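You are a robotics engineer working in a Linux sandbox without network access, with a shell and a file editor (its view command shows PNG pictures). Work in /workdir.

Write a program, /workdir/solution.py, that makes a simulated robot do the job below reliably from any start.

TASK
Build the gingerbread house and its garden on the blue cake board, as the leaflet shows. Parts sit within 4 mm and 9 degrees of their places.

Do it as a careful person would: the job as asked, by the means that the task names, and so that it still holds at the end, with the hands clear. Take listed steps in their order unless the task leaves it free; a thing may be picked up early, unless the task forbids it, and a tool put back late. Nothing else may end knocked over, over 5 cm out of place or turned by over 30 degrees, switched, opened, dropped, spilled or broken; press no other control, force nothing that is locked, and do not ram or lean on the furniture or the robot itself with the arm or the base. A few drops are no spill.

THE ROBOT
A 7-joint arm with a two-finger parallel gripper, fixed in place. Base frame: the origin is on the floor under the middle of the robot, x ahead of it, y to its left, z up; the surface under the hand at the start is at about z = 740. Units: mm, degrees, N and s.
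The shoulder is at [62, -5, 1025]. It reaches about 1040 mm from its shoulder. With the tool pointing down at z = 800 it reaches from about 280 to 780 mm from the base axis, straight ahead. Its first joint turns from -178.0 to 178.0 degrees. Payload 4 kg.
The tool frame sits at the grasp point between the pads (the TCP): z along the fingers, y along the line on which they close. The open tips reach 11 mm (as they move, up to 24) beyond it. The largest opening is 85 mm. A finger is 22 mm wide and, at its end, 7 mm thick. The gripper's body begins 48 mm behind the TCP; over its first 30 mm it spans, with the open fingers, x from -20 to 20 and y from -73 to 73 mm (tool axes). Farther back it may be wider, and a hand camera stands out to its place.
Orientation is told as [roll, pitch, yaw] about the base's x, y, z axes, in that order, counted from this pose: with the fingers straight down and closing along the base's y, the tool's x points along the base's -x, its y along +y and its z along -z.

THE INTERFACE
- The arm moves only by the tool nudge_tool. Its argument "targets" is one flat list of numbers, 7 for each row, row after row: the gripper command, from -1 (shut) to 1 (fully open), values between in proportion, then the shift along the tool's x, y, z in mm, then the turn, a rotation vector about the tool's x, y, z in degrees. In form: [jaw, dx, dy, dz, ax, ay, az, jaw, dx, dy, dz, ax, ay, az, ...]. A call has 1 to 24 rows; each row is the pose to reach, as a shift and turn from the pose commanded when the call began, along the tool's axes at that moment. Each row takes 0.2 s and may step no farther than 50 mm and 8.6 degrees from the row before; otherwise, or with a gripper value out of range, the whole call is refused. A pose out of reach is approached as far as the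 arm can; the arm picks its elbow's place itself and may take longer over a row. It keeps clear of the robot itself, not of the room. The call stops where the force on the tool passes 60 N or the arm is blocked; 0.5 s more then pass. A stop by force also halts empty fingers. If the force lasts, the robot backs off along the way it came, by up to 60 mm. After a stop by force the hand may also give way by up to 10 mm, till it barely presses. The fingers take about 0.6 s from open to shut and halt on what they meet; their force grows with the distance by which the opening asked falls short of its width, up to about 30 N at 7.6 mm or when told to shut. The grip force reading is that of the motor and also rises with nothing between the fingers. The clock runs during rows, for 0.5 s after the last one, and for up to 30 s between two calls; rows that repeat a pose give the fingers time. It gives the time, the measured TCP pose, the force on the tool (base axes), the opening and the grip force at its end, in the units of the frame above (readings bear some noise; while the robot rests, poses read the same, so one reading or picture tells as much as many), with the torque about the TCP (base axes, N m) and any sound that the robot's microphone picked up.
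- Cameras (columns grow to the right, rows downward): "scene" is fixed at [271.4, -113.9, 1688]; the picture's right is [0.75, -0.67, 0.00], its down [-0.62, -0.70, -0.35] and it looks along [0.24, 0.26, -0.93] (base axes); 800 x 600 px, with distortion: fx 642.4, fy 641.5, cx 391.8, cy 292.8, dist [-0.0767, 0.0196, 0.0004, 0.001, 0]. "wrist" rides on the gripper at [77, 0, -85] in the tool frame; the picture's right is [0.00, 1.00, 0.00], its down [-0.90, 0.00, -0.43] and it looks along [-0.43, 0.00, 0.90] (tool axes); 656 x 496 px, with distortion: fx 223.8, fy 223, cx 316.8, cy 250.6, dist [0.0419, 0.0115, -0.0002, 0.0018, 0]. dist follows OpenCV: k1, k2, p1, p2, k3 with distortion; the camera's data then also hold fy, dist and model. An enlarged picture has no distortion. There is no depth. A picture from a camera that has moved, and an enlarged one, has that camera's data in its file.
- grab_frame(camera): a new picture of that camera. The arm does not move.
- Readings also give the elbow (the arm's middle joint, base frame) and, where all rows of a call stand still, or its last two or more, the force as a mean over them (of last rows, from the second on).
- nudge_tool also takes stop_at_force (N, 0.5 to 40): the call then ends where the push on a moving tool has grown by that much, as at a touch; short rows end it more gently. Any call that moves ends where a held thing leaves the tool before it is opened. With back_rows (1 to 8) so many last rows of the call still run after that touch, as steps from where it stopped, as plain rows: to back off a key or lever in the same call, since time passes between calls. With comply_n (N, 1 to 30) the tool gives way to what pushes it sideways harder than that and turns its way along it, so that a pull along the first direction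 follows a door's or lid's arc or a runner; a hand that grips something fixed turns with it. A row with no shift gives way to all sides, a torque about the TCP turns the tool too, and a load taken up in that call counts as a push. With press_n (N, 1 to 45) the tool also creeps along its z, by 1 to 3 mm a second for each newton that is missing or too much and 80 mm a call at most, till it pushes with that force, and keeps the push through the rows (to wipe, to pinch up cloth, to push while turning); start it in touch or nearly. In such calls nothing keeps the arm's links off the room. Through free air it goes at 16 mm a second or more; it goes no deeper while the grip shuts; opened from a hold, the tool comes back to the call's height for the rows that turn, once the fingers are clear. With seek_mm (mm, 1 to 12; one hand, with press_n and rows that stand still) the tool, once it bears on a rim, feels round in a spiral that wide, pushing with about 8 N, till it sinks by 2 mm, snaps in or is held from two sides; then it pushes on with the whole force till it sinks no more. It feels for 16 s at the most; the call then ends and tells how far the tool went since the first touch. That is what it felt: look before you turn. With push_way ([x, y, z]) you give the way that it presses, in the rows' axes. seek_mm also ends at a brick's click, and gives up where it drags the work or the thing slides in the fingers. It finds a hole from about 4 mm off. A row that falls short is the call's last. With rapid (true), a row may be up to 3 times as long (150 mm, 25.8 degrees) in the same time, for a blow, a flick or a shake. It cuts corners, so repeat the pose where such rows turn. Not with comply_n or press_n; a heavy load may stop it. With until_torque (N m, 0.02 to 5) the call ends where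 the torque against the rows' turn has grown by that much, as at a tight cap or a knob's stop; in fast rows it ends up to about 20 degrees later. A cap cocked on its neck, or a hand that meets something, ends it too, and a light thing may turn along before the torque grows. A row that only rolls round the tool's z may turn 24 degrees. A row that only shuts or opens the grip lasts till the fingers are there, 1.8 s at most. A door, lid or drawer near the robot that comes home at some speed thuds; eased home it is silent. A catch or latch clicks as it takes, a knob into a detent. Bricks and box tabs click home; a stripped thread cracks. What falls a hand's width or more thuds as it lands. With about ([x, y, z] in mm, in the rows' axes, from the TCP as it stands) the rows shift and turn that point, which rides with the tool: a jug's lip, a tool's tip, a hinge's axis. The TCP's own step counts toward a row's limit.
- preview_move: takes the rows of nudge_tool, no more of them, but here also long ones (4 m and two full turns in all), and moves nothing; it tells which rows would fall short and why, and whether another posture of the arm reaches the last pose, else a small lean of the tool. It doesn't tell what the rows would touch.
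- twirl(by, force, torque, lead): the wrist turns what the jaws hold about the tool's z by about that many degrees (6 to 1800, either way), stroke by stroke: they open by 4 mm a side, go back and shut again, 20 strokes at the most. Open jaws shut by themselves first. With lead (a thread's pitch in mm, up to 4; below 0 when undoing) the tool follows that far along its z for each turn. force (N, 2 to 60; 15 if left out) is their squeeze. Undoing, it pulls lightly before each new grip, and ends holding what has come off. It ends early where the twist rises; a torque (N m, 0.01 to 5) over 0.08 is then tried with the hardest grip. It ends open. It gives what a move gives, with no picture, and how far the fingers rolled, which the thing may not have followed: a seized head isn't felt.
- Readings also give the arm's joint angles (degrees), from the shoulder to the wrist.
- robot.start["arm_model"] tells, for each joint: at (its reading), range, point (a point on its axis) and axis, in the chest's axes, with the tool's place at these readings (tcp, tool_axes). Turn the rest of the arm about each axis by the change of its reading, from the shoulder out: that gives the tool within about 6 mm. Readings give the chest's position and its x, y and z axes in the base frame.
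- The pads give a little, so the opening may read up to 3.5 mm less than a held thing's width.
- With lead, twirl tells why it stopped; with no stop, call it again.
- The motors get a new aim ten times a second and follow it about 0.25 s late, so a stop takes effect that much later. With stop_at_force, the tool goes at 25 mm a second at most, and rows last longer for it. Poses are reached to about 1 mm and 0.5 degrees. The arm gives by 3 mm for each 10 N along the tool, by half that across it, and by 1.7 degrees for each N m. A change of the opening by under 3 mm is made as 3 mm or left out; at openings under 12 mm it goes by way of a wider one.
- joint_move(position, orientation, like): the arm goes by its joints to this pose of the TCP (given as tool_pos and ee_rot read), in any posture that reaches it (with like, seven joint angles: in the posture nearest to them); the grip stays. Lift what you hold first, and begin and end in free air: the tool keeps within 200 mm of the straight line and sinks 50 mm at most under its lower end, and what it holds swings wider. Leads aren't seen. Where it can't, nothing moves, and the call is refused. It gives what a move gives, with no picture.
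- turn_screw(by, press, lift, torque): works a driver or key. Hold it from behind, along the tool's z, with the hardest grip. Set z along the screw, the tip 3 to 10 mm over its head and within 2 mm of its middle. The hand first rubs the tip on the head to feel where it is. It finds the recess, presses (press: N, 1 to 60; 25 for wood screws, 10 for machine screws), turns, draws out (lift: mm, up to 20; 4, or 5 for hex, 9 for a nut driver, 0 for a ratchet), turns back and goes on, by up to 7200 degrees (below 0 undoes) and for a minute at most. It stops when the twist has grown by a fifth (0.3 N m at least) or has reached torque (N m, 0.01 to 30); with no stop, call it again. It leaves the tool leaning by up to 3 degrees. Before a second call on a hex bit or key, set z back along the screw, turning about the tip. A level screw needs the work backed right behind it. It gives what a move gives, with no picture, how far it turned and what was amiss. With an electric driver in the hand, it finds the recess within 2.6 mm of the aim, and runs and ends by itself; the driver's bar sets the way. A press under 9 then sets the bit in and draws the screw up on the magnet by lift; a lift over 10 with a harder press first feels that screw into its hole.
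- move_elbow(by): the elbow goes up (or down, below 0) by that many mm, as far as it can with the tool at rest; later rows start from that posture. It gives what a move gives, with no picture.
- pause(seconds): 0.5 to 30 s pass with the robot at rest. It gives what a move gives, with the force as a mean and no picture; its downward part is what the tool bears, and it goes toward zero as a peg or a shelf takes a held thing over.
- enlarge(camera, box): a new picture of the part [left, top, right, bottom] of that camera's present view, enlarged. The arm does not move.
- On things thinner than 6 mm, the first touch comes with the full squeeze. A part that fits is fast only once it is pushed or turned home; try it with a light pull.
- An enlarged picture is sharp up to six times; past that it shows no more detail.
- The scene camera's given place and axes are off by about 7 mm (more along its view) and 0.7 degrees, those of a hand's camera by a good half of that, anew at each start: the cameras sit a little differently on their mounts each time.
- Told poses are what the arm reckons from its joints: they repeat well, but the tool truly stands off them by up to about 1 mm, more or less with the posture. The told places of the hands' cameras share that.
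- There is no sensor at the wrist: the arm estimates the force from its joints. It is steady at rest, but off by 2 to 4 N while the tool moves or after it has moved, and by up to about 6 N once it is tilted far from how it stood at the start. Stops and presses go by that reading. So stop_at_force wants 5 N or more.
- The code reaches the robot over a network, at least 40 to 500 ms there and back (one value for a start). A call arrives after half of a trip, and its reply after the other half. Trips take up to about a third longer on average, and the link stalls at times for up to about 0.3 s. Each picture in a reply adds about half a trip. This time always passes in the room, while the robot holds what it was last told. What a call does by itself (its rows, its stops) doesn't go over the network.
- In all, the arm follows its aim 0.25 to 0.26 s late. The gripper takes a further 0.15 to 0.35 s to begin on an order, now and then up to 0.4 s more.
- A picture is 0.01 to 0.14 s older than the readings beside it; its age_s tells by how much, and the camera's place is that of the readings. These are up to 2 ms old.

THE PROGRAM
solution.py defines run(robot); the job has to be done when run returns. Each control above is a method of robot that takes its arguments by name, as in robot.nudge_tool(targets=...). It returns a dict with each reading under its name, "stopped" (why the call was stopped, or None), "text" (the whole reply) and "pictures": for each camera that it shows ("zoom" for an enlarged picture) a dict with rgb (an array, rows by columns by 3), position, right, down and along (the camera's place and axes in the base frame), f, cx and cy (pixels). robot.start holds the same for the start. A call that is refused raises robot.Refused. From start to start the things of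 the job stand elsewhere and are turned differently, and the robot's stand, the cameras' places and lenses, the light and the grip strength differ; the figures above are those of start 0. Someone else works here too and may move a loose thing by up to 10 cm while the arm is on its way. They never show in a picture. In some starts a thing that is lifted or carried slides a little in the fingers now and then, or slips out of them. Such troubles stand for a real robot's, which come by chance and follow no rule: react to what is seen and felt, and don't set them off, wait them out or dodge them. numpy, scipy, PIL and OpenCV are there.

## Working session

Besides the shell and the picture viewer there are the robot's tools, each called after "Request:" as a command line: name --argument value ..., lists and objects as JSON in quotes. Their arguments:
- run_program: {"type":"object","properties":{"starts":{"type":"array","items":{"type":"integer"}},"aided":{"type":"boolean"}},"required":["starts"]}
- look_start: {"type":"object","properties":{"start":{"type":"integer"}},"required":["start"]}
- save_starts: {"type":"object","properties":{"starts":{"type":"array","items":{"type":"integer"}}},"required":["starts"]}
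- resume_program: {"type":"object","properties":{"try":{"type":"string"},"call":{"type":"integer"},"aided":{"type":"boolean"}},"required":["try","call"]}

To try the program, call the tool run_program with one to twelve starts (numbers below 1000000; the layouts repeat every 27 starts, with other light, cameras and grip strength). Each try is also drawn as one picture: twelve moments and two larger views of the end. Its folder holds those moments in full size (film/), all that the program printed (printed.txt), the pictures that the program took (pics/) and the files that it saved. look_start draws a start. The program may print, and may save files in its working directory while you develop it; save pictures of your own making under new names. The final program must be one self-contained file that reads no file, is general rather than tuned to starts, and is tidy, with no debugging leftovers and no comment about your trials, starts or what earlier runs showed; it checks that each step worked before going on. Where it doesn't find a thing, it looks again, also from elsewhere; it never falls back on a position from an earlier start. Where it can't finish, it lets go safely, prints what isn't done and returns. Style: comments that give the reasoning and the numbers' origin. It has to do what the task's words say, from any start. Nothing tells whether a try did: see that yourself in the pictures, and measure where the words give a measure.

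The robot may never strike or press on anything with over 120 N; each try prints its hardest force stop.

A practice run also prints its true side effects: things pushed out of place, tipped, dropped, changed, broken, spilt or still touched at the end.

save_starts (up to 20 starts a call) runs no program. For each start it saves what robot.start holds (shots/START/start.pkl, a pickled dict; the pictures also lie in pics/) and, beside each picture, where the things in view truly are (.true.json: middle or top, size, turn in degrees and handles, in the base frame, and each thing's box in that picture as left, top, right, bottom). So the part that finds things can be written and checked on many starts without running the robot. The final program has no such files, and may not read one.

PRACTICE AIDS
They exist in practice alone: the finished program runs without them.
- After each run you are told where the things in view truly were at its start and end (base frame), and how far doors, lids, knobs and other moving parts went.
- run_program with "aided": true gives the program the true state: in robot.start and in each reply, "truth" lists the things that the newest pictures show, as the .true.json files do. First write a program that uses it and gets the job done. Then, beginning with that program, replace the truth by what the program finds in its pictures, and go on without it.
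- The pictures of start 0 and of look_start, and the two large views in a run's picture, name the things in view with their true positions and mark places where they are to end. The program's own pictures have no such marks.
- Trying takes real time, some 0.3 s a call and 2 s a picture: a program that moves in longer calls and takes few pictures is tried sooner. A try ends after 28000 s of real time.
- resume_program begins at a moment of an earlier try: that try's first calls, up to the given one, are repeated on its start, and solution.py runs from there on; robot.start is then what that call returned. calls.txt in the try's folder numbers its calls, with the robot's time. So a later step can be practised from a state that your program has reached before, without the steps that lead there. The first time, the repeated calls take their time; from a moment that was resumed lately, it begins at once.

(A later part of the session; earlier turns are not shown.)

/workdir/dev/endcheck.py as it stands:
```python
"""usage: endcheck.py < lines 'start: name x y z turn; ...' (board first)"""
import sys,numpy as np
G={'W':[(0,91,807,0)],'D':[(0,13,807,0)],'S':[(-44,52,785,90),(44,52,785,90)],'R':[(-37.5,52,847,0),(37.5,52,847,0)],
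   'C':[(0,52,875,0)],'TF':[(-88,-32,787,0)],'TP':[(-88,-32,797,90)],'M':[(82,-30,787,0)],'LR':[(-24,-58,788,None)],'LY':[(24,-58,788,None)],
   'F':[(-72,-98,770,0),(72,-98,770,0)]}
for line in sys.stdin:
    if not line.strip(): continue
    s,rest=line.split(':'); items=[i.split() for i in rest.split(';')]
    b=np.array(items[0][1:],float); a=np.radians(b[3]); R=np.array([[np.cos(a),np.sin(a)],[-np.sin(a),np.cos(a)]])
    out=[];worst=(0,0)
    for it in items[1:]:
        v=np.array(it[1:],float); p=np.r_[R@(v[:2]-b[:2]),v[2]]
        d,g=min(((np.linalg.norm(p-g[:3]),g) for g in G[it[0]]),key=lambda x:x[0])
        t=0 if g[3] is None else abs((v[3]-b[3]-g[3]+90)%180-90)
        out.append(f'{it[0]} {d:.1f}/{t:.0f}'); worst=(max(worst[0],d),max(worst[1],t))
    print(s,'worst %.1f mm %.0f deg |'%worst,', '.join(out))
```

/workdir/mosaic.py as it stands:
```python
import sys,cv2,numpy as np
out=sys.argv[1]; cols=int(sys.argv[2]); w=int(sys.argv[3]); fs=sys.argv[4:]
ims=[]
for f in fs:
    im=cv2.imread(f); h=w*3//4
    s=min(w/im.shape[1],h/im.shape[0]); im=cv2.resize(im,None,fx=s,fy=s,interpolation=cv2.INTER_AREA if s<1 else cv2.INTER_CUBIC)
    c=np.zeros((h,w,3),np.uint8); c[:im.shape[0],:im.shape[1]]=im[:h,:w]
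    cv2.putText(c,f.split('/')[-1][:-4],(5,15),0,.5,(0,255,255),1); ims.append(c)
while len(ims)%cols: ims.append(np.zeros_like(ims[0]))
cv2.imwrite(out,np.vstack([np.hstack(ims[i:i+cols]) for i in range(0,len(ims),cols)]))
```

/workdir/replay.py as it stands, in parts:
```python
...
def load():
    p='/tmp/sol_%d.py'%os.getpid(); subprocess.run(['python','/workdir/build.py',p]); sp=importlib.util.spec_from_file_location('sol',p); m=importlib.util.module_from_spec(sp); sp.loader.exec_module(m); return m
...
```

View /tmp/m2.jpg

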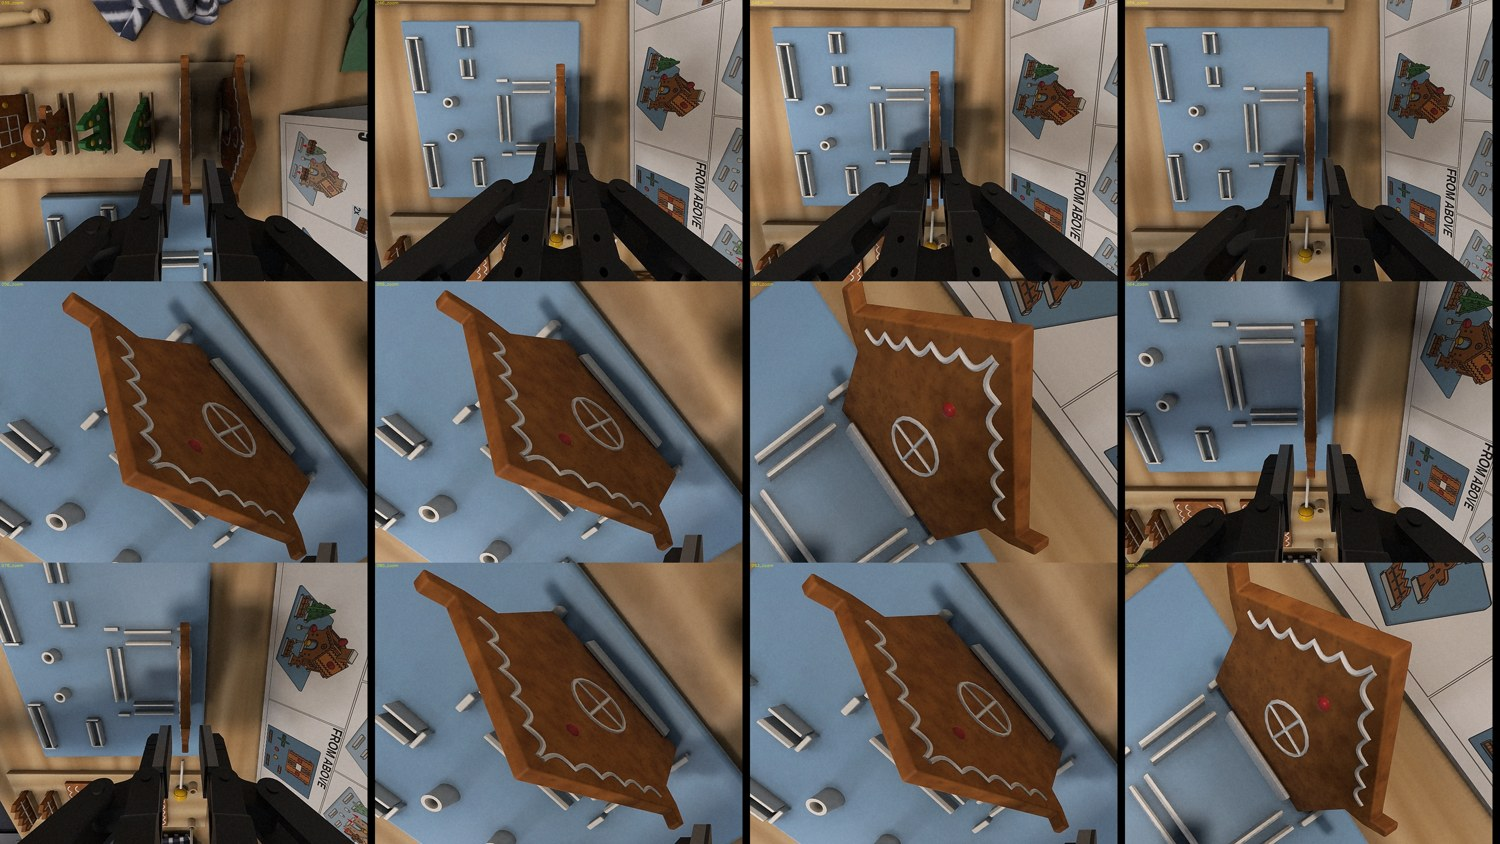

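Request:
run_program --starts '[1018,1019,1020,1021,1022]'

```text
start 1018: the program ran to its end; ended at 543 s after 263 calls; force stops 0; side effects: none; picture: runs/059_start1018/film.png
truly, at the start (base frame, mm): blue cake board middle [461.0, 259.0, 754.0], turned 97.0 degrees; gingerbread window gable middle [619.0, 498.0, 803.0], turned -90.0 degrees; gingerbread door gable middle [664.0, 498.0, 803.0], turned -90.0 degrees; gingerbread side piece middle [394.0, 498.0, 781.0], turned -90.0 degrees; gingerbread side piece middle [439.0, 498.0, 781.0], turned -90.0 degrees; gingerbread roof piece middle [478.0, 32.0, 762.0], turned 0.0 degrees; gingerbread roof piece middle [570.0, 32.0, 762.0], turned 0.0 degrees; gingerbread chimney middle [648.0, 32.0, 768.0], turned -90.0 degrees; forked tree half middle [529.0, 498.0, 783.0], turned -90.0 degrees; pointed tree half middle [574.0, 498.0, 793.0], turned -90.0 degrees; gingerbread figure middle [484.0, 498.0, 783.0], turned -90.0 degrees; red lollipop middle [647.0, -16.0, 784.0], turned -90.0 degrees; yellow lollipop middle [650.0, 77.0, 784.0], turned -90.0 degrees; gingerbread fence middle [373.0, 32.0, 766.0], turned -90.0 degrees; gingerbread fence middle [415.0, 32.0, 766.0], turned -90.0 degrees; flat holder middle [513.0, 32.0, 752.0], turned -90.0 degrees
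truly, at the end (base frame, mm): blue cake board middle [461.0, 259.0, 754.0], turned 97.0 degrees; gingerbread window gable middle [371.0, 247.0, 807.0], turned -83.0 degrees; gingerbread door gable middle [448.0, 257.0, 807.0], turned -83.0 degrees; gingerbread side piece middle [415.0, 209.0, 785.0], turned -173.0 degrees; gingerbread side piece middle [404.0, 296.0, 785.0], turned -173.0 degrees; gingerbread roof piece middle [414.0, 215.0, 847.0], turned 97.0 degrees; gingerbread roof piece middle [405.0, 289.0, 847.0], turned -83.0 degrees; gingerbread chimney middle [410.0, 252.0, 875.0], turned -83.0 degrees; forked tree half middle [504.0, 175.0, 787.0], turned -83.0 degrees; pointed tree half middle [504.0, 175.0, 797.0], turned -173.0 degrees; gingerbread figure middle [481.0, 343.0, 787.0], turned -83.0 degrees; red lollipop middle [524.0, 240.0, 788.0], turned -68.0 degrees; yellow lollipop middle [516.0, 292.0, 788.0], turned -98.0 degrees; gingerbread fence middle [567.0, 200.0, 770.0], turned -82.0 degrees; gingerbread fence middle [549.0, 343.0, 770.0], turned -83.0 degrees
All parts are in their places.

start 1019: the program ran to its end; ended at 700 s after 307 calls; force stops 0; side effects: none; picture: runs/059_start1019/film.png
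truly, at the start (base frame, mm): blue cake board middle [588.0, 310.0, 754.0], turned -93.0 degrees; gingerbread window gable middle [580.0, 548.0, 803.0], turned -87.0 degrees; gingerbread door gable middle [625.0, 550.0, 803.0], turned -87.0 degrees; gingerbread side piece middle [355.0, 536.0, 781.0], turned -87.0 degrees; gingerbread side piece middle [400.0, 538.0, 781.0], turned -87.0 degrees; gingerbread roof piece middle [478.0, 82.0, 762.0], turned 0.0 degrees; gingerbread roof piece middle [570.0, 82.0, 762.0], turned 0.0 degrees; gingerbread chimney middle [705.0, 79.0, 756.0], turned -11.0 degrees; forked tree half middle [490.0, 543.0, 783.0], turned -87.0 degrees; pointed tree half middle [535.0, 546.0, 793.0], turned -87.0 degrees; gingerbread figure middle [445.0, 541.0, 783.0], turned -87.0 degrees; red lollipop middle [376.0, 143.0, 757.0], turned -68.0 degrees; yellow lollipop middle [650.0, 127.0, 784.0], turned -90.0 degrees; gingerbread fence middle [373.0, 82.0, 766.0], turned -90.0 degrees; gingerbread fence middle [415.0, 82.0, 766.0], turned -90.0 degrees; flat holder middle [513.0, 82.0, 752.0], turned -90.0 degrees
truly, at the end (base frame, mm): blue cake board middle [588.0, 310.0, 754.0], turned -93.0 degrees; gingerbread window gable middle [679.0, 305.0, 807.0], turned -93.0 degrees; gingerbread door gable middle [601.0, 309.0, 807.0], turned -93.0 degrees; gingerbread side piece middle [641.0, 351.0, 785.0], turned 178.0 degrees; gingerbread side piece middle [637.0, 264.0, 785.0], turned 177.0 degrees; gingerbread roof piece middle [642.0, 344.0, 847.0], turned 87.0 degrees; gingerbread roof piece middle [637.0, 269.0, 847.0], turned 87.0 degrees; gingerbread chimney middle [639.0, 307.0, 875.0], turned -93.0 degrees; forked tree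 half middle [560.0, 399.0, 787.0], turned -93.0 degrees; pointed tree half middle [559.0, 399.0, 797.0], turned 177.0 degrees; gingerbread figure middle [554.0, 228.0, 787.0], turned -93.0 degrees; red lollipop middle [530.0, 336.0, 788.0], turned 138.0 degrees; yellow lollipop middle [528.0, 289.0, 788.0], turned -92.0 degrees; gingerbread fence middle [493.0, 386.0, 770.0], turned -93.0 degrees; gingerbread fence middle [486.0, 243.0, 770.0], turned -93.0 degrees; flat holder middle [512.0, 82.0, 752.0], turned -90.0 degrees
All parts are in their places.

start 1020: the program ran to its end; ended at 613 s after 290 calls; force stops 0; side effects: none; picture: runs/059_start1020/film.png
truly, at the start (base frame, mm): blue cake board middle [317.0, 463.0, 754.0], turned -49.0 degrees; gingerbread window gable middle [242.0, 720.0, 803.0], turned -44.0 degrees; gingerbread door gable middle [273.0, 753.0, 803.0], turned -44.0 degrees; gingerbread side piece middle [87.0, 557.0, 781.0], turned -44.0 degrees; gingerbread side piece middle [118.0, 590.0, 781.0], turned -44.0 degrees; gingerbread roof piece middle [492.0, 325.0, 762.0], turned 45.0 degrees; gingerbread roof piece middle [557.0, 390.0, 762.0], turned 45.0 degrees; gingerbread chimney middle [612.0, 445.0, 768.0], turned -45.0 degrees; forked tree half middle [180.0, 655.0, 783.0], turned -44.0 degrees; pointed tree half middle [211.0, 687.0, 793.0], turned -44.0 degrees; gingerbread figure middle [149.0, 622.0, 783.0], turned -44.0 degrees; red lollipop middle [645.0, 411.0, 784.0], turned -45.0 degrees; yellow lollipop middle [582.0, 478.0, 784.0], turned -45.0 degrees; gingerbread fence middle [418.0, 251.0, 766.0], turned -45.0 degrees; gingerbread fence middle [448.0, 281.0, 766.0], turned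 -45.0 degrees; flat holder middle [517.0, 350.0, 752.0], turned -45.0 degrees
truly, at the end (base frame, mm): blue cake board middle [317.0, 463.0, 754.0], turned -49.0 degrees; gingerbread window gable middle [386.0, 523.0, 807.0], turned -49.0 degrees; gingerbread door gable middle [327.0, 472.0, 807.0], turned -49.0 degrees; gingerbread roof piece middle [332.0, 525.0, 847.0], turned 131.0 degrees; gingerbread roof piece middle [381.0, 469.0, 847.0], turned 131.0 degrees; gingerbread chimney middle [357.0, 497.0, 875.0], turned 131.0 degrees; forked tree half middle [236.0, 508.0, 787.0], turned -49.0 degrees; pointed tree half middle [236.0, 509.0, 797.0], turned -139.0 degrees; gingerbread figure middle [349.0, 381.0, 787.0], turned -49.0 degrees; red lollipop middle [259.0, 443.0, 788.0], turned 159.0 degrees; yellow lollipop middle [292.0, 407.0, 788.0], turned -34.0 degrees; gingerbread fence middle [196.0, 453.0, 770.0], turned 131.0 degrees; gingerbread fence middle [291.0, 345.0, 770.0], turned 131.0 degrees
red lollipop: the arm was stopped: stopped in row 10: the held thing left the tool; the commanded pose is now the measured one
All parts are in their places.

start 1021: the program ran to its end; ended at 621 s after 286 calls; force stops 0; side effects: none; picture: runs/059_start1021/film.png
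truly, at the start (base frame, mm): blue cake board middle [528.0, 169.0, 754.0], turned 5.0 degrees; gingerbread window gable middle [595.0, 398.0, 803.0], turned -90.0 degrees; gingerbread door gable middle [640.0, 399.0, 803.0], turned -90.0 degrees; gingerbread side piece middle [370.0, 396.0, 781.0], turned -90.0 degrees; gingerbread side piece middle [415.0, 397.0, 781.0], turned -90.0 degrees; gingerbread roof piece middle [472.0, -59.0, 762.0], turned -3.0 degrees; gingerbread roof piece middle [564.0, -63.0, 762.0], turned -3.0 degrees; gingerbread chimney middle [642.0, -67.0, 768.0], turned -93.0 degrees; forked tree half middle [505.0, 398.0, 783.0], turned -90.0 degrees; pointed tree half middle [550.0, 398.0, 793.0], turned -90.0 degrees; gingerbread figure middle [460.0, 397.0, 783.0], turned -90.0 degrees; red lollipop middle [639.0, -114.0, 784.0], turned -93.0 degrees; yellow lollipop middle [613.0, 65.0, 765.0], turned 6.0 degrees; gingerbread fence middle [367.0, -54.0, 766.0], turned -93.0 degrees; gingerbread fence middle [409.0, -56.0, 766.0], turned -93.0 degrees; flat holder middle [507.0, -60.0, 752.0], turned -93.0 degrees
truly, at the end (base frame, mm): blue cake board middle [528.0, 169.0, 754.0], turned 5.0 degrees; gingerbread window gable middle [520.0, 260.0, 807.0], turned -175.0 degrees; gingerbread door gable middle [527.0, 181.0, 807.0], turned -175.0 degrees; gingerbread side piece middle [479.0, 216.0, 785.0], turned -85.0 degrees; gingerbread side piece middle [567.0, 224.0, 785.0], turned -85.0 degrees; gingerbread roof piece middle [486.0, 217.0, 847.0], turned 5.0 degrees; gingerbread roof piece middle [560.0, 224.0, 847.0], turned 5.0 degrees; gingerbread chimney middle [523.0, 220.0, 875.0], turned 5.0 degrees; forked tree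 half middle [442.0, 129.0, 787.0], turned -175.0 degrees; pointed tree half middle [443.0, 129.0, 797.0], turned -85.0 degrees; gingerbread figure middle [612.0, 146.0, 787.0], turned -175.0 degrees; red lollipop middle [510.0, 107.0, 788.0], turned -55.0 degrees; yellow lollipop middle [558.0, 111.0, 788.0], turned -170.0 degrees; gingerbread fence middle [464.0, 64.0, 770.0], turned 5.0 degrees; gingerbread fence middle [609.0, 77.0, 770.0], turned 5.0 degrees; slotted holder middle [504.0, 398.0, 749.0], turned -90.0 degrees
All parts are in their places.

start 1022: the program ran to its end; ended at 524 s after 257 calls; force stops 0; side effects: none; picture: runs/059_start1022/film.png
truly, at the start (base frame, mm): blue cake board middle [489.0, 216.0, 754.0], turned -92.0 degrees; gingerbread window gable middle [556.0, 440.0, 803.0], turned -90.0 degrees; gingerbread door gable middle [601.0, 441.0, 803.0], turned -90.0 degrees; gingerbread side piece middle [331.0, 439.0, 781.0], turned -90.0 degrees; gingerbread side piece middle [376.0, 439.0, 781.0], turned -90.0 degrees; gingerbread roof piece middle [408.0, -6.0, 762.0], turned -1.0 degrees; gingerbread roof piece middle [500.0, -7.0, 762.0], turned -1.0 degrees; gingerbread chimney middle [578.0, -8.0, 768.0], turned -91.0 degrees; forked tree half middle [466.0, 440.0, 783.0], turned -90.0 degrees; pointed tree half middle [511.0, 440.0, 793.0], turned -90.0 degrees; gingerbread figure middle [421.0, 440.0, 783.0], turned -90.0 degrees; red lollipop middle [577.0, -55.0, 784.0], turned -91.0 degrees; yellow lollipop middle [580.0, 37.0, 784.0], turned -91.0 degrees; gingerbread fence middle [303.0, -5.0, 766.0], turned -91.0 degrees; gingerbread fence middle [345.0, -5.0, 766.0], turned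 -91.0 degrees; slotted holder middle [466.0, 440.0, 749.0], turned -90.0 degrees
truly, at the end (base frame, mm): blue cake board middle [489.0, 216.0, 754.0], turned -92.0 degrees; gingerbread window gable middle [580.0, 212.0, 807.0], turned -92.0 degrees; gingerbread door gable middle [501.0, 214.0, 807.0], turned -92.0 degrees; gingerbread roof piece middle [543.0, 251.0, 847.0], turned -92.0 degrees; gingerbread roof piece middle [539.0, 176.0, 847.0], turned 88.0 degrees; gingerbread chimney middle [541.0, 214.0, 876.0], turned -92.0 degrees; forked tree half middle [461.0, 304.0, 787.0], turned -92.0 degrees; pointed tree half middle [462.0, 304.0, 797.0], turned 178.0 degrees; gingerbread figure middle [456.0, 134.0, 787.0], turned -92.0 degrees; red lollipop middle [435.0, 242.0, 788.0], turned -47.0 degrees; yellow lollipop middle [432.0, 194.0, 788.0], turned -62.0 degrees; gingerbread fence middle [394.0, 293.0, 770.0], turned -92.0 degrees; gingerbread fence middle [388.0, 148.0, 770.0], turned 88.0 degrees; slotted holder middle [466.0, 440.0, 749.0], turned -90.0 degrees
All parts are in their places.
```

Request:
run_program --starts '[1023,1024,1025,1026]'

```text
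start 1023: the program ran to its end; ended at 675 s after 309 calls; force stops 0; side effects: none; picture: runs/060_start1023/film.png
truly, at the start (base frame, mm): blue cake board middle [253.0, 566.0, 754.0], turned -128.0 degrees; gingerbread window gable middle [138.0, 774.0, 803.0], turned -43.0 degrees; gingerbread door gable middle [168.0, 807.0, 803.0], turned -43.0 degrees; gingerbread side piece middle [-15.0, 609.0, 781.0], turned -43.0 degrees; gingerbread side piece middle [16.0, 642.0, 781.0], turned -43.0 degrees; gingerbread roof piece middle [386.0, 361.0, 762.0], turned 45.0 degrees; gingerbread roof piece middle [451.0, 426.0, 762.0], turned 45.0 degrees; gingerbread chimney middle [506.0, 481.0, 768.0], turned -45.0 degrees; forked tree half middle [77.0, 708.0, 783.0], turned -43.0 degrees; pointed tree half middle [107.0, 741.0, 793.0], turned -43.0 degrees; gingerbread figure middle [46.0, 675.0, 783.0], turned -43.0 degrees; red lollipop middle [465.0, 555.0, 748.0], turned -58.0 degrees; yellow lollipop middle [436.0, 524.0, 752.0], turned -147.0 degrees; gingerbread fence middle [312.0, 286.0, 766.0], turned -45.0 degrees; gingerbread fence middle [341.0, 316.0, 766.0], turned -45.0 degrees; dolly peg middle [-72.0, 707.0, 747.0], turned -40.0 degrees
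truly, at the end (base frame, mm): blue cake board middle [253.0, 566.0, 754.0], turned -128.0 degrees; gingerbread window gable middle [325.0, 509.0, 807.0], turned -128.0 degrees; gingerbread door gable middle [264.0, 558.0, 807.0], turned -129.0 degrees; gingerbread side piece middle [321.0, 568.0, 785.0], turned -38.0 degrees; gingerbread side piece middle [266.0, 499.0, 785.0], turned -38.0 degrees; gingerbread roof piece middle [317.0, 563.0, 847.0], turned 51.0 degrees; gingerbread roof piece middle [271.0, 504.0, 847.0], turned 51.0 degrees; gingerbread chimney middle [294.0, 534.0, 875.0], turned -129.0 degrees; forked tree half middle [282.0, 654.0, 787.0], turned -128.0 degrees; pointed tree half middle [282.0, 654.0, 797.0], turned -38.0 degrees; gingerbread figure middle [178.0, 519.0, 787.0], turned -128.0 degrees; red lollipop middle [222.0, 621.0, 788.0], turned 112.0 degrees; yellow lollipop middle [194.0, 584.0, 788.0], turned 130.0 degrees; gingerbread fence middle [222.0, 683.0, 770.0], turned -128.0 degrees; gingerbread fence middle [131.0, 570.0, 770.0], turned -128.0 degrees; peg block middle [431.0, 177.0, 760.0], turned -45.0 degrees
All parts are in their places.

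start 1024: the program ran to its end; ended at 564 s after 268 calls; force stops 0; side effects: none; picture: runs/060_start1024/film.png
truly, at the start (base frame, mm): blue cake board middle [461.0, 269.0, 754.0], turned 173.0 degrees; gingerbread window gable middle [553.0, 491.0, 803.0], turned -89.0 degrees; gingerbread door gable middle [598.0, 492.0, 803.0], turned -89.0 degrees; gingerbread side piece middle [328.0, 487.0, 781.0], turned -89.0 degrees; gingerbread side piece middle [373.0, 488.0, 781.0], turned -89.0 degrees; gingerbread roof piece middle [421.0, 48.0, 762.0], turned -1.0 degrees; gingerbread roof piece middle [513.0, 45.0, 762.0], turned -1.0 degrees; gingerbread chimney middle [591.0, 44.0, 768.0], turned -91.0 degrees; forked tree half middle [463.0, 490.0, 783.0], turned -89.0 degrees; pointed tree half middle [508.0, 490.0, 793.0], turned -89.0 degrees; gingerbread figure middle [418.0, 489.0, 783.0], turned -89.0 degrees; red lollipop middle [589.0, -4.0, 784.0], turned -91.0 degrees; yellow lollipop middle [593.0, 89.0, 784.0], turned -91.0 degrees; gingerbread fence middle [316.0, 50.0, 766.0], turned -91.0 degrees; gingerbread fence middle [358.0, 49.0, 766.0], turned -91.0 degrees; flat holder middle [456.0, 47.0, 752.0], turned -91.0 degrees
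truly, at the end (base frame, mm): blue cake board middle [461.0, 269.0, 754.0], turned 173.0 degrees; gingerbread window gable middle [450.0, 179.0, 807.0], turned 172.0 degrees; gingerbread door gable middle [459.0, 257.0, 807.0], turned 173.0 degrees; gingerbread roof piece middle [492.0, 215.0, 847.0], turned -7.0 degrees; gingerbread roof piece middle [418.0, 225.0, 847.0], turned -7.0 degrees; gingerbread chimney middle [455.0, 218.0, 875.0], turned 173.0 degrees; forked tree half middle [553.0, 290.0, 787.0], turned 173.0 degrees; pointed tree half middle [553.0, 290.0, 797.0], turned -97.0 degrees; gingerbread figure middle [383.0, 310.0, 787.0], turned 173.0 degrees; red lollipop middle [494.0, 324.0, 788.0], turned -52.0 degrees; yellow lollipop middle [447.0, 332.0, 788.0], turned -52.0 degrees; gingerbread fence middle [546.0, 358.0, 770.0], turned 173.0 degrees; gingerbread fence middle [402.0, 376.0, 770.0], turned 173.0 degrees; flat holder middle [456.0, 47.0, 752.0], turned -91.0 degrees; peg block middle [330.0, -130.0, 760.0], turned -90.0 degrees; folded t-shirt middle [513.0, -153.0, 771.0], turned -89.0 degrees
All parts are in their places.

start 1025: the program ran to its end; ended at 801 s after 345 calls; force stops 0; side effects: none; picture: runs/060_start1025/film.png
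truly, at the start (base frame, mm): blue cake board middle [541.0, 258.0, 754.0], turned -84.0 degrees; gingerbread window gable middle [603.0, 488.0, 803.0], turned -90.0 degrees; gingerbread door gable middle [648.0, 488.0, 803.0], turned -90.0 degrees; gingerbread side piece middle [378.0, 488.0, 781.0], turned -90.0 degrees; gingerbread side piece middle [423.0, 488.0, 781.0], turned -90.0 degrees; gingerbread roof piece middle [478.0, 32.0, 762.0], turned 0.0 degrees; gingerbread roof piece middle [570.0, 32.0, 762.0], turned 0.0 degrees; gingerbread chimney middle [648.0, 32.0, 768.0], turned -90.0 degrees; forked tree half middle [513.0, 488.0, 783.0], turned -90.0 degrees; pointed tree half middle [558.0, 488.0, 793.0], turned -90.0 degrees; gingerbread figure middle [468.0, 488.0, 783.0], turned -90.0 degrees; red lollipop middle [647.0, -16.0, 784.0], turned -90.0 degrees; yellow lollipop middle [650.0, 77.0, 784.0], turned -90.0 degrees; gingerbread fence middle [373.0, 32.0, 766.0], turned -90.0 degrees; gingerbread fence middle [415.0, 32.0, 766.0], turned -90.0 degrees; flat holder middle [513.0, 32.0, 752.0], turned -90.0 degrees
truly, at the end (base frame, mm): blue cake board middle [541.0, 258.0, 754.0], turned -84.0 degrees; gingerbread window gable middle [632.0, 268.0, 807.0], turned -84.0 degrees; gingerbread door gable middle [553.0, 259.0, 807.0], turned -84.0 degrees; gingerbread side piece middle [598.0, 220.0, 785.0], turned -174.0 degrees; gingerbread roof piece middle [588.0, 301.0, 847.0], turned 96.0 degrees; gingerbread roof piece middle [579.0, 118.0, 753.0], turned -88.0 degrees; gingerbread chimney middle [648.0, 32.0, 768.0], turned -90.0 degrees; forked tree half middle [513.0, 488.0, 783.0], turned -90.0 degrees; pointed tree half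 middle [558.0, 488.0, 793.0], turned -90.0 degrees; gingerbread figure middle [468.0, 488.0, 783.0], turned -90.0 degrees; red lollipop middle [647.0, -16.0, 784.0], turned -90.0 degrees; yellow lollipop middle [650.0, 77.0, 784.0], turned -90.0 degrees; gingerbread fence middle [373.0, 32.0, 766.0], turned -90.0 degrees; gingerbread fence middle [415.0, 32.0, 766.0], turned -90.0 degrees
right roof: the arm was stopped: stopped in row 21: the held thing left the tool; the commanded pose is now the measured one
right roof: the fingers didn't close on it
right roof: the fingers didn't close on it
right roof: the fingers didn't close on it
right roof: the fingers didn't close on it
right roof: the fingers didn't close on it
right roof: the fingers didn't close on it
right roof: the fingers didn't close on it
Stopped: too many setbacks. Not in place: right roof, chimney, forked tree half, pointed tree half, red lollipop, yellow lollipop, figure, left fence, right fence.

start 1026: the program ran to its end; ended at 728 s after 299 calls; force stops 0; side effects: none; picture: runs/060_start1026/film.png
truly, at the start (base frame, mm): blue cake board middle [528.0, 159.0, 754.0], turned -86.0 degrees; gingerbread window gable middle [572.0, 387.0, 803.0], turned -90.0 degrees; gingerbread door gable middle [617.0, 387.0, 803.0], turned -90.0 degrees; gingerbread side piece middle [347.0, 389.0, 781.0], turned -90.0 degrees; gingerbread side piece middle [392.0, 389.0, 781.0], turned -90.0 degrees; gingerbread roof piece middle [428.0, -68.0, 762.0], turned 0.0 degrees; gingerbread roof piece middle [520.0, -68.0, 762.0], turned 0.0 degrees; gingerbread chimney middle [655.0, -58.0, 751.0], turned 106.0 degrees; forked tree half middle [482.0, 388.0, 783.0],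 turned -90.0 degrees; pointed tree half middle [527.0, 388.0, 793.0], turned -90.0 degrees; gingerbread figure middle [437.0, 388.0, 783.0], turned -90.0 degrees; red lollipop middle [582.0, -94.0, 758.0], turned -14.0 degrees; yellow lollipop middle [599.0, -23.0, 784.0], turned -90.0 degrees; gingerbread fence middle [323.0, -68.0, 766.0], turned -90.0 degrees; gingerbread fence middle [365.0, -68.0, 766.0], turned -90.0 degrees; folded t-shirt middle [513.0, -253.0, 771.0], turned -89.0 degrees
truly, at the end (base frame, mm): blue cake board middle [528.0, 159.0, 754.0], turned -86.0 degrees; gingerbread window gable middle [619.0, 166.0, 807.0], turned -86.0 degrees; gingerbread door gable middle [541.0, 159.0, 807.0], turned -86.0 degrees; gingerbread roof piece middle [578.0, 200.0, 847.0], turned -85.0 degrees; gingerbread roof piece middle [583.0, 125.0, 847.0], turned 95.0 degrees; gingerbread chimney middle [581.0, 162.0, 875.0], turned 95.0 degrees; forked tree half middle [490.0, 243.0, 787.0], turned -86.0 degrees; pointed tree half middle [490.0, 244.0, 797.0], turned -176.0 degrees; gingerbread figure middle [504.0, 74.0, 787.0], turned -86.0 degrees; red lollipop middle [466.0, 180.0, 788.0], turned 146.0 degrees; yellow lollipop middle [474.0, 130.0, 788.0], turned -71.0 degrees; gingerbread fence middle [425.0, 222.0, 770.0], turned 94.0 degrees; gingerbread fence middle [436.0, 79.0, 770.0], turned 94.0 degrees; slotted holder middle [482.0, 388.0, 749.0], turned -90.0 degrees; dolly peg middle [350.0, 501.0, 747.0], turned -85.0 degrees
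All parts are in their places.
```

```bash
cd /workdir; python dev/endcheck.py <<'EOF'
1018: B 461 259 754 97; W 371 247 807 -83; D 448 257 807 -83; S 415 209 785 -173; S 404 296 785 -173; R 414 215 847 97; R 405 289 847 -83; C 410 252 875 -83; TF 504 175 787 -83; TP 504 175 797 -173; M 481 343 787 -83; LR 524 240 788 0; LY 516 292 788 0; F 567 200 770 -82; F 549 343 770 -83
1019: B 588 310 754 -93; W 679 305 807 -93; D 601 309 807 -93; S 641 351 785 178; S 637 264 785 177; R 642 344 847 87; R 637 269 847 87; C 639 307 875 -93; TF 560 399 787 -93; TP 559 399 797 177; M 554 228 787 -93; LR 530 336 788 0; LY 528 289 788 0; F 493 386 770 -93; F 486 243 770 -93
1020: B 317 463 754 -49; W 386 523 807 -49; D 327 472 807 -49; R 332 525 847 131; R 381 469 847 131; C 357 497 875 131; TF 236 508 787 -49; TP 236 509 797 -139; M 349 381 787 -49; LR 259 443 788 0; LY 292 407 788 0; F 196 453 770 131; F 291 345 770 131
1021: B 528 169 754 5; W 520 260 807 -175; D 527 181 807 -175; S 479 216 785 -85; S 567 224 785 -85; R 486 217 847 5; R 560 224 847 5; C 523 220 875 5; TF 442 129 787 -175; TP 443 129 797 -85; M 612 146 787 -175; LR 510 107 788 0; LY 558 111 788 0; F 464 64 770 5; F 609 77 770 5
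1022: B 489 216 754 -92; W 580 212 807 -92; D 501 214 807 -92; R 543 251 847 -92; R 539 176 847 88; C 541 214 876 -92; TF 461 304 787 -92; TP 462 304 797 178; M 456 134 787 -92; LR 435 242 788 0; LY 432 194 788 0; F 394 293 770 -92; F 388 148 770 88
EOF
cat runs/048_start1009/pics/056_zoom.json | tr -d ' \n' | cut -c1-600
```

```text
1018 worst 3.4 mm 1 deg | W 1.0/0, D 0.4/0, S 0.3/0, S 0.3/0, R 0.4/0, R 0.9/0, C 0.9/0, TF 0.8/0, TP 0.8/0, M 1.1/0, LR 3.4/0, LY 2.1/0, F 0.5/1, F 0.8/0
1019 worst 1.7 mm 1 deg | W 0.3/0, D 0.3/0, S 1.3/1, S 0.9/0, R 0.7/0, R 1.3/0, C 1.0/0, TF 0.9/0, TP 1.7/0, M 1.7/0, LR 1.7/0, LY 0.8/0, F 1.4/0, F 0.4/0
1020 worst 3.0 mm 0 deg | W 0.4/0, D 0.5/0, R 0.5/0, R 0.2/0, C 0.8/0, TF 1.0/0, TP 1.1/0, M 0.9/0, LR 1.5/0, LY 3.0/0, F 0.2/0, F 1.0/0
1021 worst 2.5 mm 0 deg | W 0.4/0, D 1.0/0, S 1.2/0, S 0.7/0, R 0.5/0, R 0.8/0, C 0.9/0, TF 1.2/0, TP 0.5/0, M 0.4/0, LR 2.3/0, LY 2.5/0, F 1.4/0, F 1.0/0
1022 worst 3.1 mm 0 deg | W 0.8/0, D 1.8/0, R 1.0/0, R 1.0/0, C 1.0/0, TF 1.4/0, TP 2.2/0, M 1.1/0, LR 3.1/0, LY 1.8/0, F 1.7/0, F 0.8/0
{"position":[458.0,611.8,952.0],"right":[0.9852,0.1712,-0.0025],"down":[0.1556,-0.8895,0.4296],"along":[0.0714,-0.4237,-0.903],"f":566.1,"cx":641.7,"cy":381.4,"age_s":0.112}
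```

```bash
cd /workdir; R=runs/060_start1025; ls $R/pics | grep -v json | tr '\n' ' ' | cut -c300-; awk '$1>=110 && $1<=185' $R/calls.txt | awk '{printf "%s:%s:%s ", $1,$2,substr($4,1,1)}'
```

```text
g 087_zoom.png 092_zoom.png 095_zoom.png 101_zoom.png 103_zoom.png 106_zoom.png 112_zoom.png 114_zoom.png 120_zoom.png 122_zoom.png 126_zoom.png 134_zoom.png 136_zoom.png 141_zoom.png 143_zoom.png 145_zoom.png 154_zoom.png 160_zoom.png 162_zoom.png 165_zoom.png 168_zoom.png 170_zoom.png 172_zoom.png 193_zoom.png 195_zoom.png 198_zoom.png 201_zoom.png 203_zoom.png 205_zoom.png 225_zoom.png 228_zoom.png 231_zoom.png 233_zoom.png 235_zoom.png 239_zoom.png 259_zoom.png 261_zoom.png 263_zoom.png 265_zoom.png 268_zoom.png 270_zoom.png 291_zoom.png 293_zoom.png 295_zoom.png 298_zoom.png 300_zoom.png 302_zoom.png 322_zoom.png 324_zoom.png 327_zoom.png 329_zoom.png 331_zoom.png 334_zoom.png 353_zoom.png 356_zoom.png 359_zoom.png 361_zoom.png 363_zoom.png 365_zoom.png 386_zoom.png 388_zoom.png 391_zoom.png 
110:295.7:n 111:296.2:e 112:300.4:n 113:300.8:e 114:306.8:n 115:307.4:e 116:310.9:n 117:312.6:n 118:314.2:n 119:315.8:n 120:317.1:n 121:318.7:n 122:323.9:n 123:324.5:e 124:326.5:n 125:328.0:n 126:330.2:n 127:334.5:n 128:334.9:e 129:338.4:n 130:338.9:e 131:342.7:n 132:345.3:m 133:345.8:e 134:357.6:n 135:358.1:e 136:361.1:n 137:361.6:e 138:368.4:n 139:368.9:e 140:372.4:n 141:374.0:n 142:375.6:n 143:377.3:n 144:378.9:n 145:380.3:n 146:381.9:n 147:383.4:n 148:385.0:n 149:386.4:n 150:388.0:n 151:389.6:n 152:391.0:n 153:392.4:n 154:394.0:n 155:395.2:n 156:397.6:n 157:401.4:n 158:401.9:e 159:405.0:n 160:405.5:e 161:408.9:n 162:410.2:m 163:410.7:e 164:419.9:n 165:420.4:e 166:423.4:n 167:424.0:e 168:431.1:n 169:431.6:e 170:435.2:n 171:436.7:n 172:438.1:n 173:439.5:n 174:441.1:n 175:442.6:n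 176:444.3:n 177:446.0:n 178:447.5:n 179:448.9:n 180:450.5:n 181:452.1:n 182:453.7:n 183:455.6:n 184:457.1:n 185:458.3:n 
```

View /workdir/runs/060_start1025/film.png

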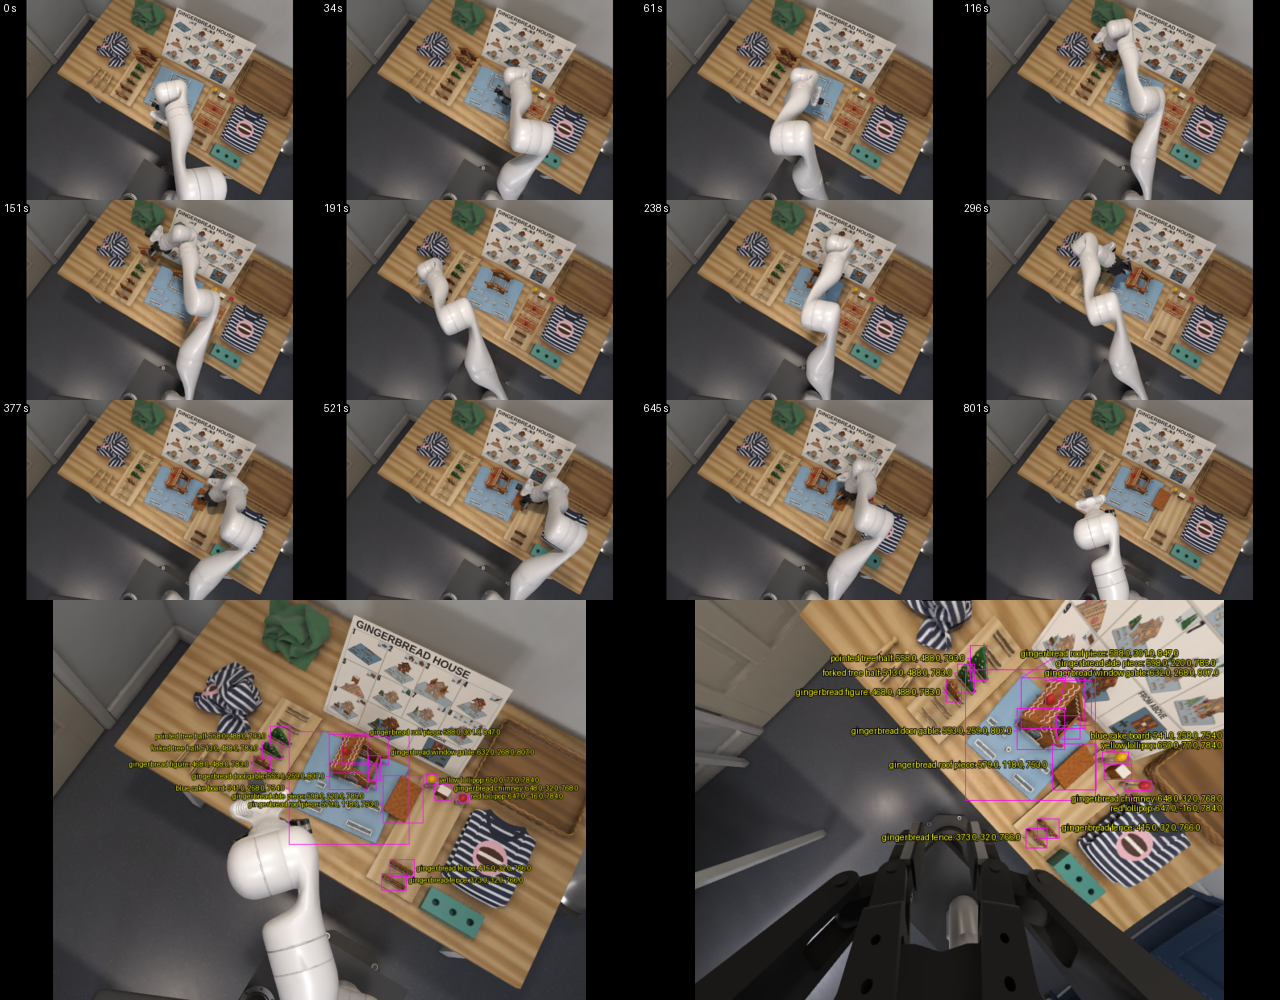

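```bash
cd /workdir; P=runs/060_start1025/pics; python mosaic.py /tmp/m.jpg 3 500 $P/143_zoom.png $P/145_zoom.png $P/154_zoom.png $P/168_zoom.png $P/170_zoom.png $P/172_zoom.png; python - <<'EOF'
import json
for n in (145,154,160):
    print(n,json.load(open(f'/workdir/runs/060_start1025/pics/{n}_zoom.json'))['position'])
EOF
```

```text
145 [638.0, -6.9, 914.4]
154 [638.4, 214.8, 996.9]
160 [432.9, 27.0, 1205.6]
```

View /tmp/m.jpg

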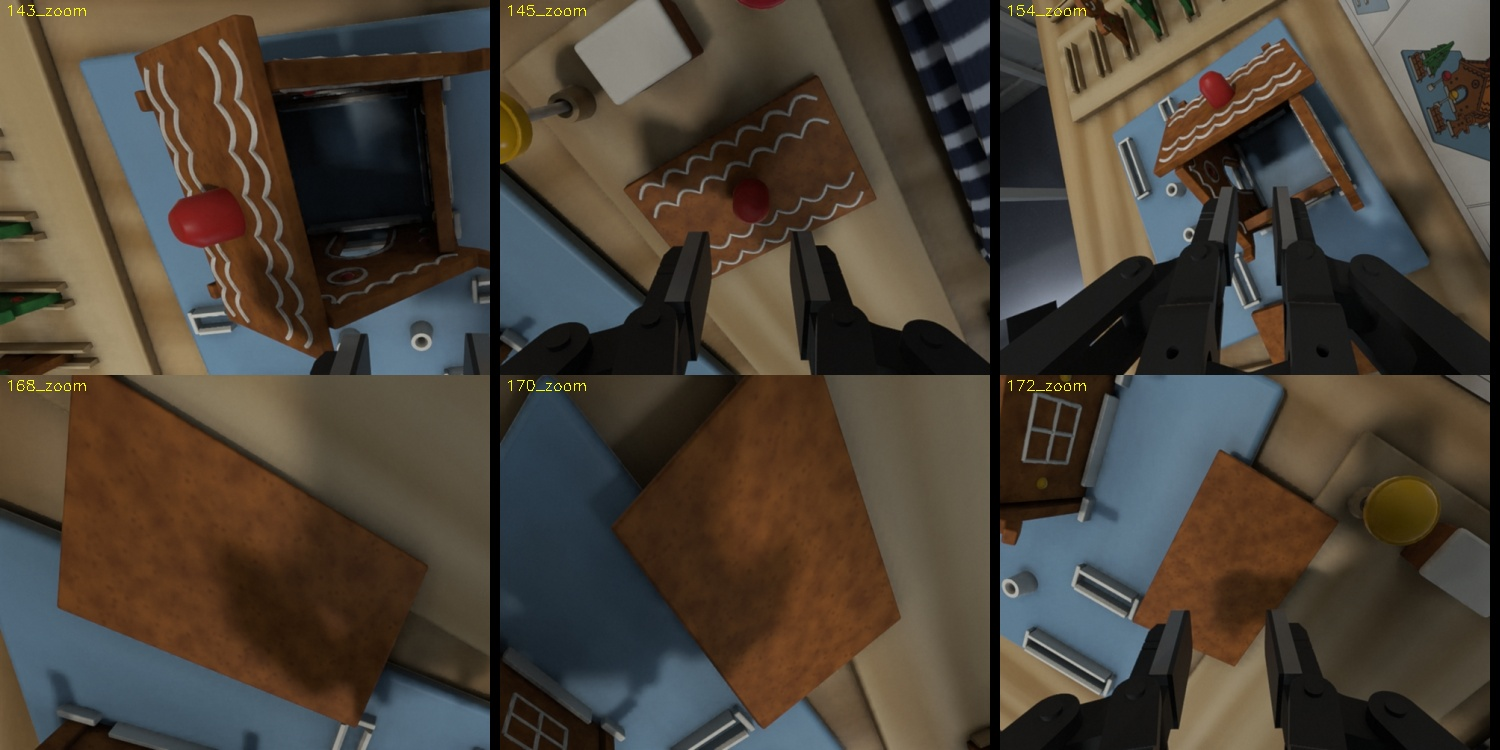

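```bash
cd /workdir; grep -lE "left the tool|slipped out" runs/*/printed.txt | while read f; do grep -hE "^[a-z ]+: .*(left the tool|slipped out)" $f | sed "s|^|$(dirname $f | cut -d/ -f2) |" | sed 's/the arm was stopped: //; s/; the commanded.*//' ; done | cut -c1-110; ls -d runs/* | wc -l; cat src/z_dev.py | cut -c1-170
```

```text
022_start22 left roof: stopped in row 5: the held thing left the tool
034_start58 yellow lollipop stopped in row 5: the held thing left the tool
036_start67 red lollipop: stopped in row 1: the held thing left the tool
039_start81 left roof: it has slipped out of the fingers
042_start204 yellow lollipop: stopped in row 5: the held thing left the tool
059_start1020 red lollipop: stopped in row 10: the held thing left the tool
060_start1025 right roof: stopped in row 21: the held thing left the tool
156
import json, time, os
_t0=time.process_time(); _state={'t':0,'n':0,'dir':'.'}
def _fmt(a):
    if type(a).__name__=='Fit':
        if a.T is None: return 'none'
        e=Rotation.from_matrix(a.T[:3,:3]).as_euler('ZYX',degrees=True)
        return 'q%.2f/%.2f s%.2f n%d at %s ypr %s'%(a.quality,a.weakest,a.support,a.count,np.round(a.T[:3,3],1),np.round(e,1))
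    if isinstance(a,dict) and 'tool_pos' in a:
        _state['t']=a['t']; return '%s %s o%s g%s F%s q%s %s %s'%(a['tool_pos'],a['ee_rot'],a['opening'],a['grasp_force'],a['force'],[round(x) for x in a['joint angles']]
    if isinstance(a,np.ndarray): return str(np.round(a,2))
    if isinstance(a,(float,np.floating)): return '%.2f'%a
    return str(a)
def log(*a):
    np.set_printoptions(suppress=True,linewidth=200)
    s=' '.join(_fmt(x) for x in a)
    with open(_state['dir']+'/log.txt','a') as f: print('[%.0f/%.0f]'%(_state['t'],time.process_time()-_t0),s,file=f)
def record(view,picture,arm):
    _state['n']+=1; view.n=_state['n']; known=_state.setdefault('known',[]); b=_state.get('bench')
    for t in _truth():
        same=[k for k in known if k['name']==t['name']]; d=[np.linalg.norm(np.subtract(k['centre'],t['centre'])) for k in same]
        if b.held and _is(b.held,t) and np.linalg.norm(apply(arm.T@b.in_hand,b.held.solid.middle)-t['centre'])<25: continue
        if not same or min(d)>2.5 or abs(same[int(np.argmin(d))]['tilt']-t['tilt'])>4:
            if same and _state['n']>7: log('MOVED',t['name'],t['centre'],t['yaw'],t['tilt'],'pic',_state['n'])
            known.insert(0,t)
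def _truth():
    t=_state.get('truth') or []
    return t.get('things',[]) if isinstance(t,dict) else t
def _is(part,t): return part.name.replace('left ','').replace('right ','') in t['name']
def true_err(part,bench):
    B=[t for t in _truth() if 'board' in t['name']]; c=[t for t in _truth() if _is(part,t)]
    if not B or not c: return ''
    B=pose((*B[0]['centre'][:2],BOARD_TOP),z=heading(bench.board.T)); g=apply(part.goal,part.solid.middle)
    t=min(c,key=lambda t:np.linalg.norm(apply(B,g)-t['centre']))
    return 'TRUE %s tilt %s'%(np.round(apply(inv(B),t['centre'])-g,1),t['tilt'])
def true_off(part,T):
    if T is None: return ''
    c=[t for t in _truth() if _is(part,t)]
    if not c: return ''
    t=min(c,key=lambda t:np.linalg.norm(apply(T,part.solid.middle)-t['centre']))
    return 'true-est %s tilt %s/%.0f yaw %s/%.0f'%(np.round(apply(inv(T),t['centre'])-part.solid.middle,1),t['tilt'],angle(T[:3,2],Z),t['yaw'],heading(T))
def show(tag,views,items,bench=None):
    if not _state.get('show'): return
    for v in views:
        im=np.ascontiguousarray((255*(v.rgb[...,::-1]/255)**.75).astype(np.uint8))
        sets=[(s,T,v,[x for i,x in enumerate(items) if i!=j],(0,255,0)) for j,(s,T) in enumerate(items)]
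        if bench is not None and bench.held:
            b=copy.copy(v); b.screens=v.screens[:1]; sets.append((*bench.screens(v.T@inv(bench.arm.camera))[1],b,items,(255,0,255)))
        for s,T,w,o,c in sets:
            if np.linalg.norm(v.project(apply(T,s.middle))-v.size/2)>2000: continue
            e=Edges(s,T,w,o)
            for uv,r in zip(v.project(apply(T,e.p)),e.rim):
                if r or c[0]: cv2.circle(im,tuple(int(x) for x in np.round(uv*8)),6,c if r else (255,255,0),-1,cv2.LINE_AA,3)
        cv2.imwrite(_state['dir']+'/%03d_%s.jpg'%(v.n,tag.replace(' ','_')),im)
def _plain(x):
    if isinstance(x,dict): return {k:_plain(v) for k,v in x.items() if k not in ('rgb','text')}
    if isinstance(x,(list,tuple)): return [_plain(v) for v in x]
    if isinstance(x,np.ndarray): return x.tolist()
    return x
class Tape:
    def __init__(s,robot):
        s.r=robot; s.start=robot.start; s.Refused=robot.Refused; s.f=open('tape.txt','w'); print(json.dumps(_plain(robot.start)),file=s.f)
    def __getattr__(s,name):
        def call(**kw):
            try: r=getattr(s.r,name)(**kw)
            except s.Refused as ex:
                print(json.dumps((name,str(ex))),file=s.f,flush=True); raise
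            print(json.dumps((name,_plain(r))),file=s.f,flush=True); _state['truth']=r.get('truth') or _state.get('truth'); return r
        return call
MODE='full'
def survey_only(B):
    import pickle
    b=B.bench
    for p in b.parts:
        if p.base is None:
            try:
                if p.T is None: B.finder.seek(p)
                B.finder.study(p)
            except Setback as e: print(p.name,e)
    pickle.dump({t.name:(t.T,t.base and t.base.name) for t in b.things},open(_state['dir']+'/state.pkl','wb'))
def lolli_test(B):
    b,P=B.bench,B.planner
    for k in range(3):
        for p in b.parts[9:11]:
            for n in range(8):
                try:
                    if k and not n: B.carry(p,P.aside(p))
                    B.advance(b.held or p)
                    if b.in_place(p): break
                except Setback as e:
                    print(p.name,e); log('SETBACK',p.name,e)
                    try: B.recover()
                    except Setback as e: print('recover',e)
```

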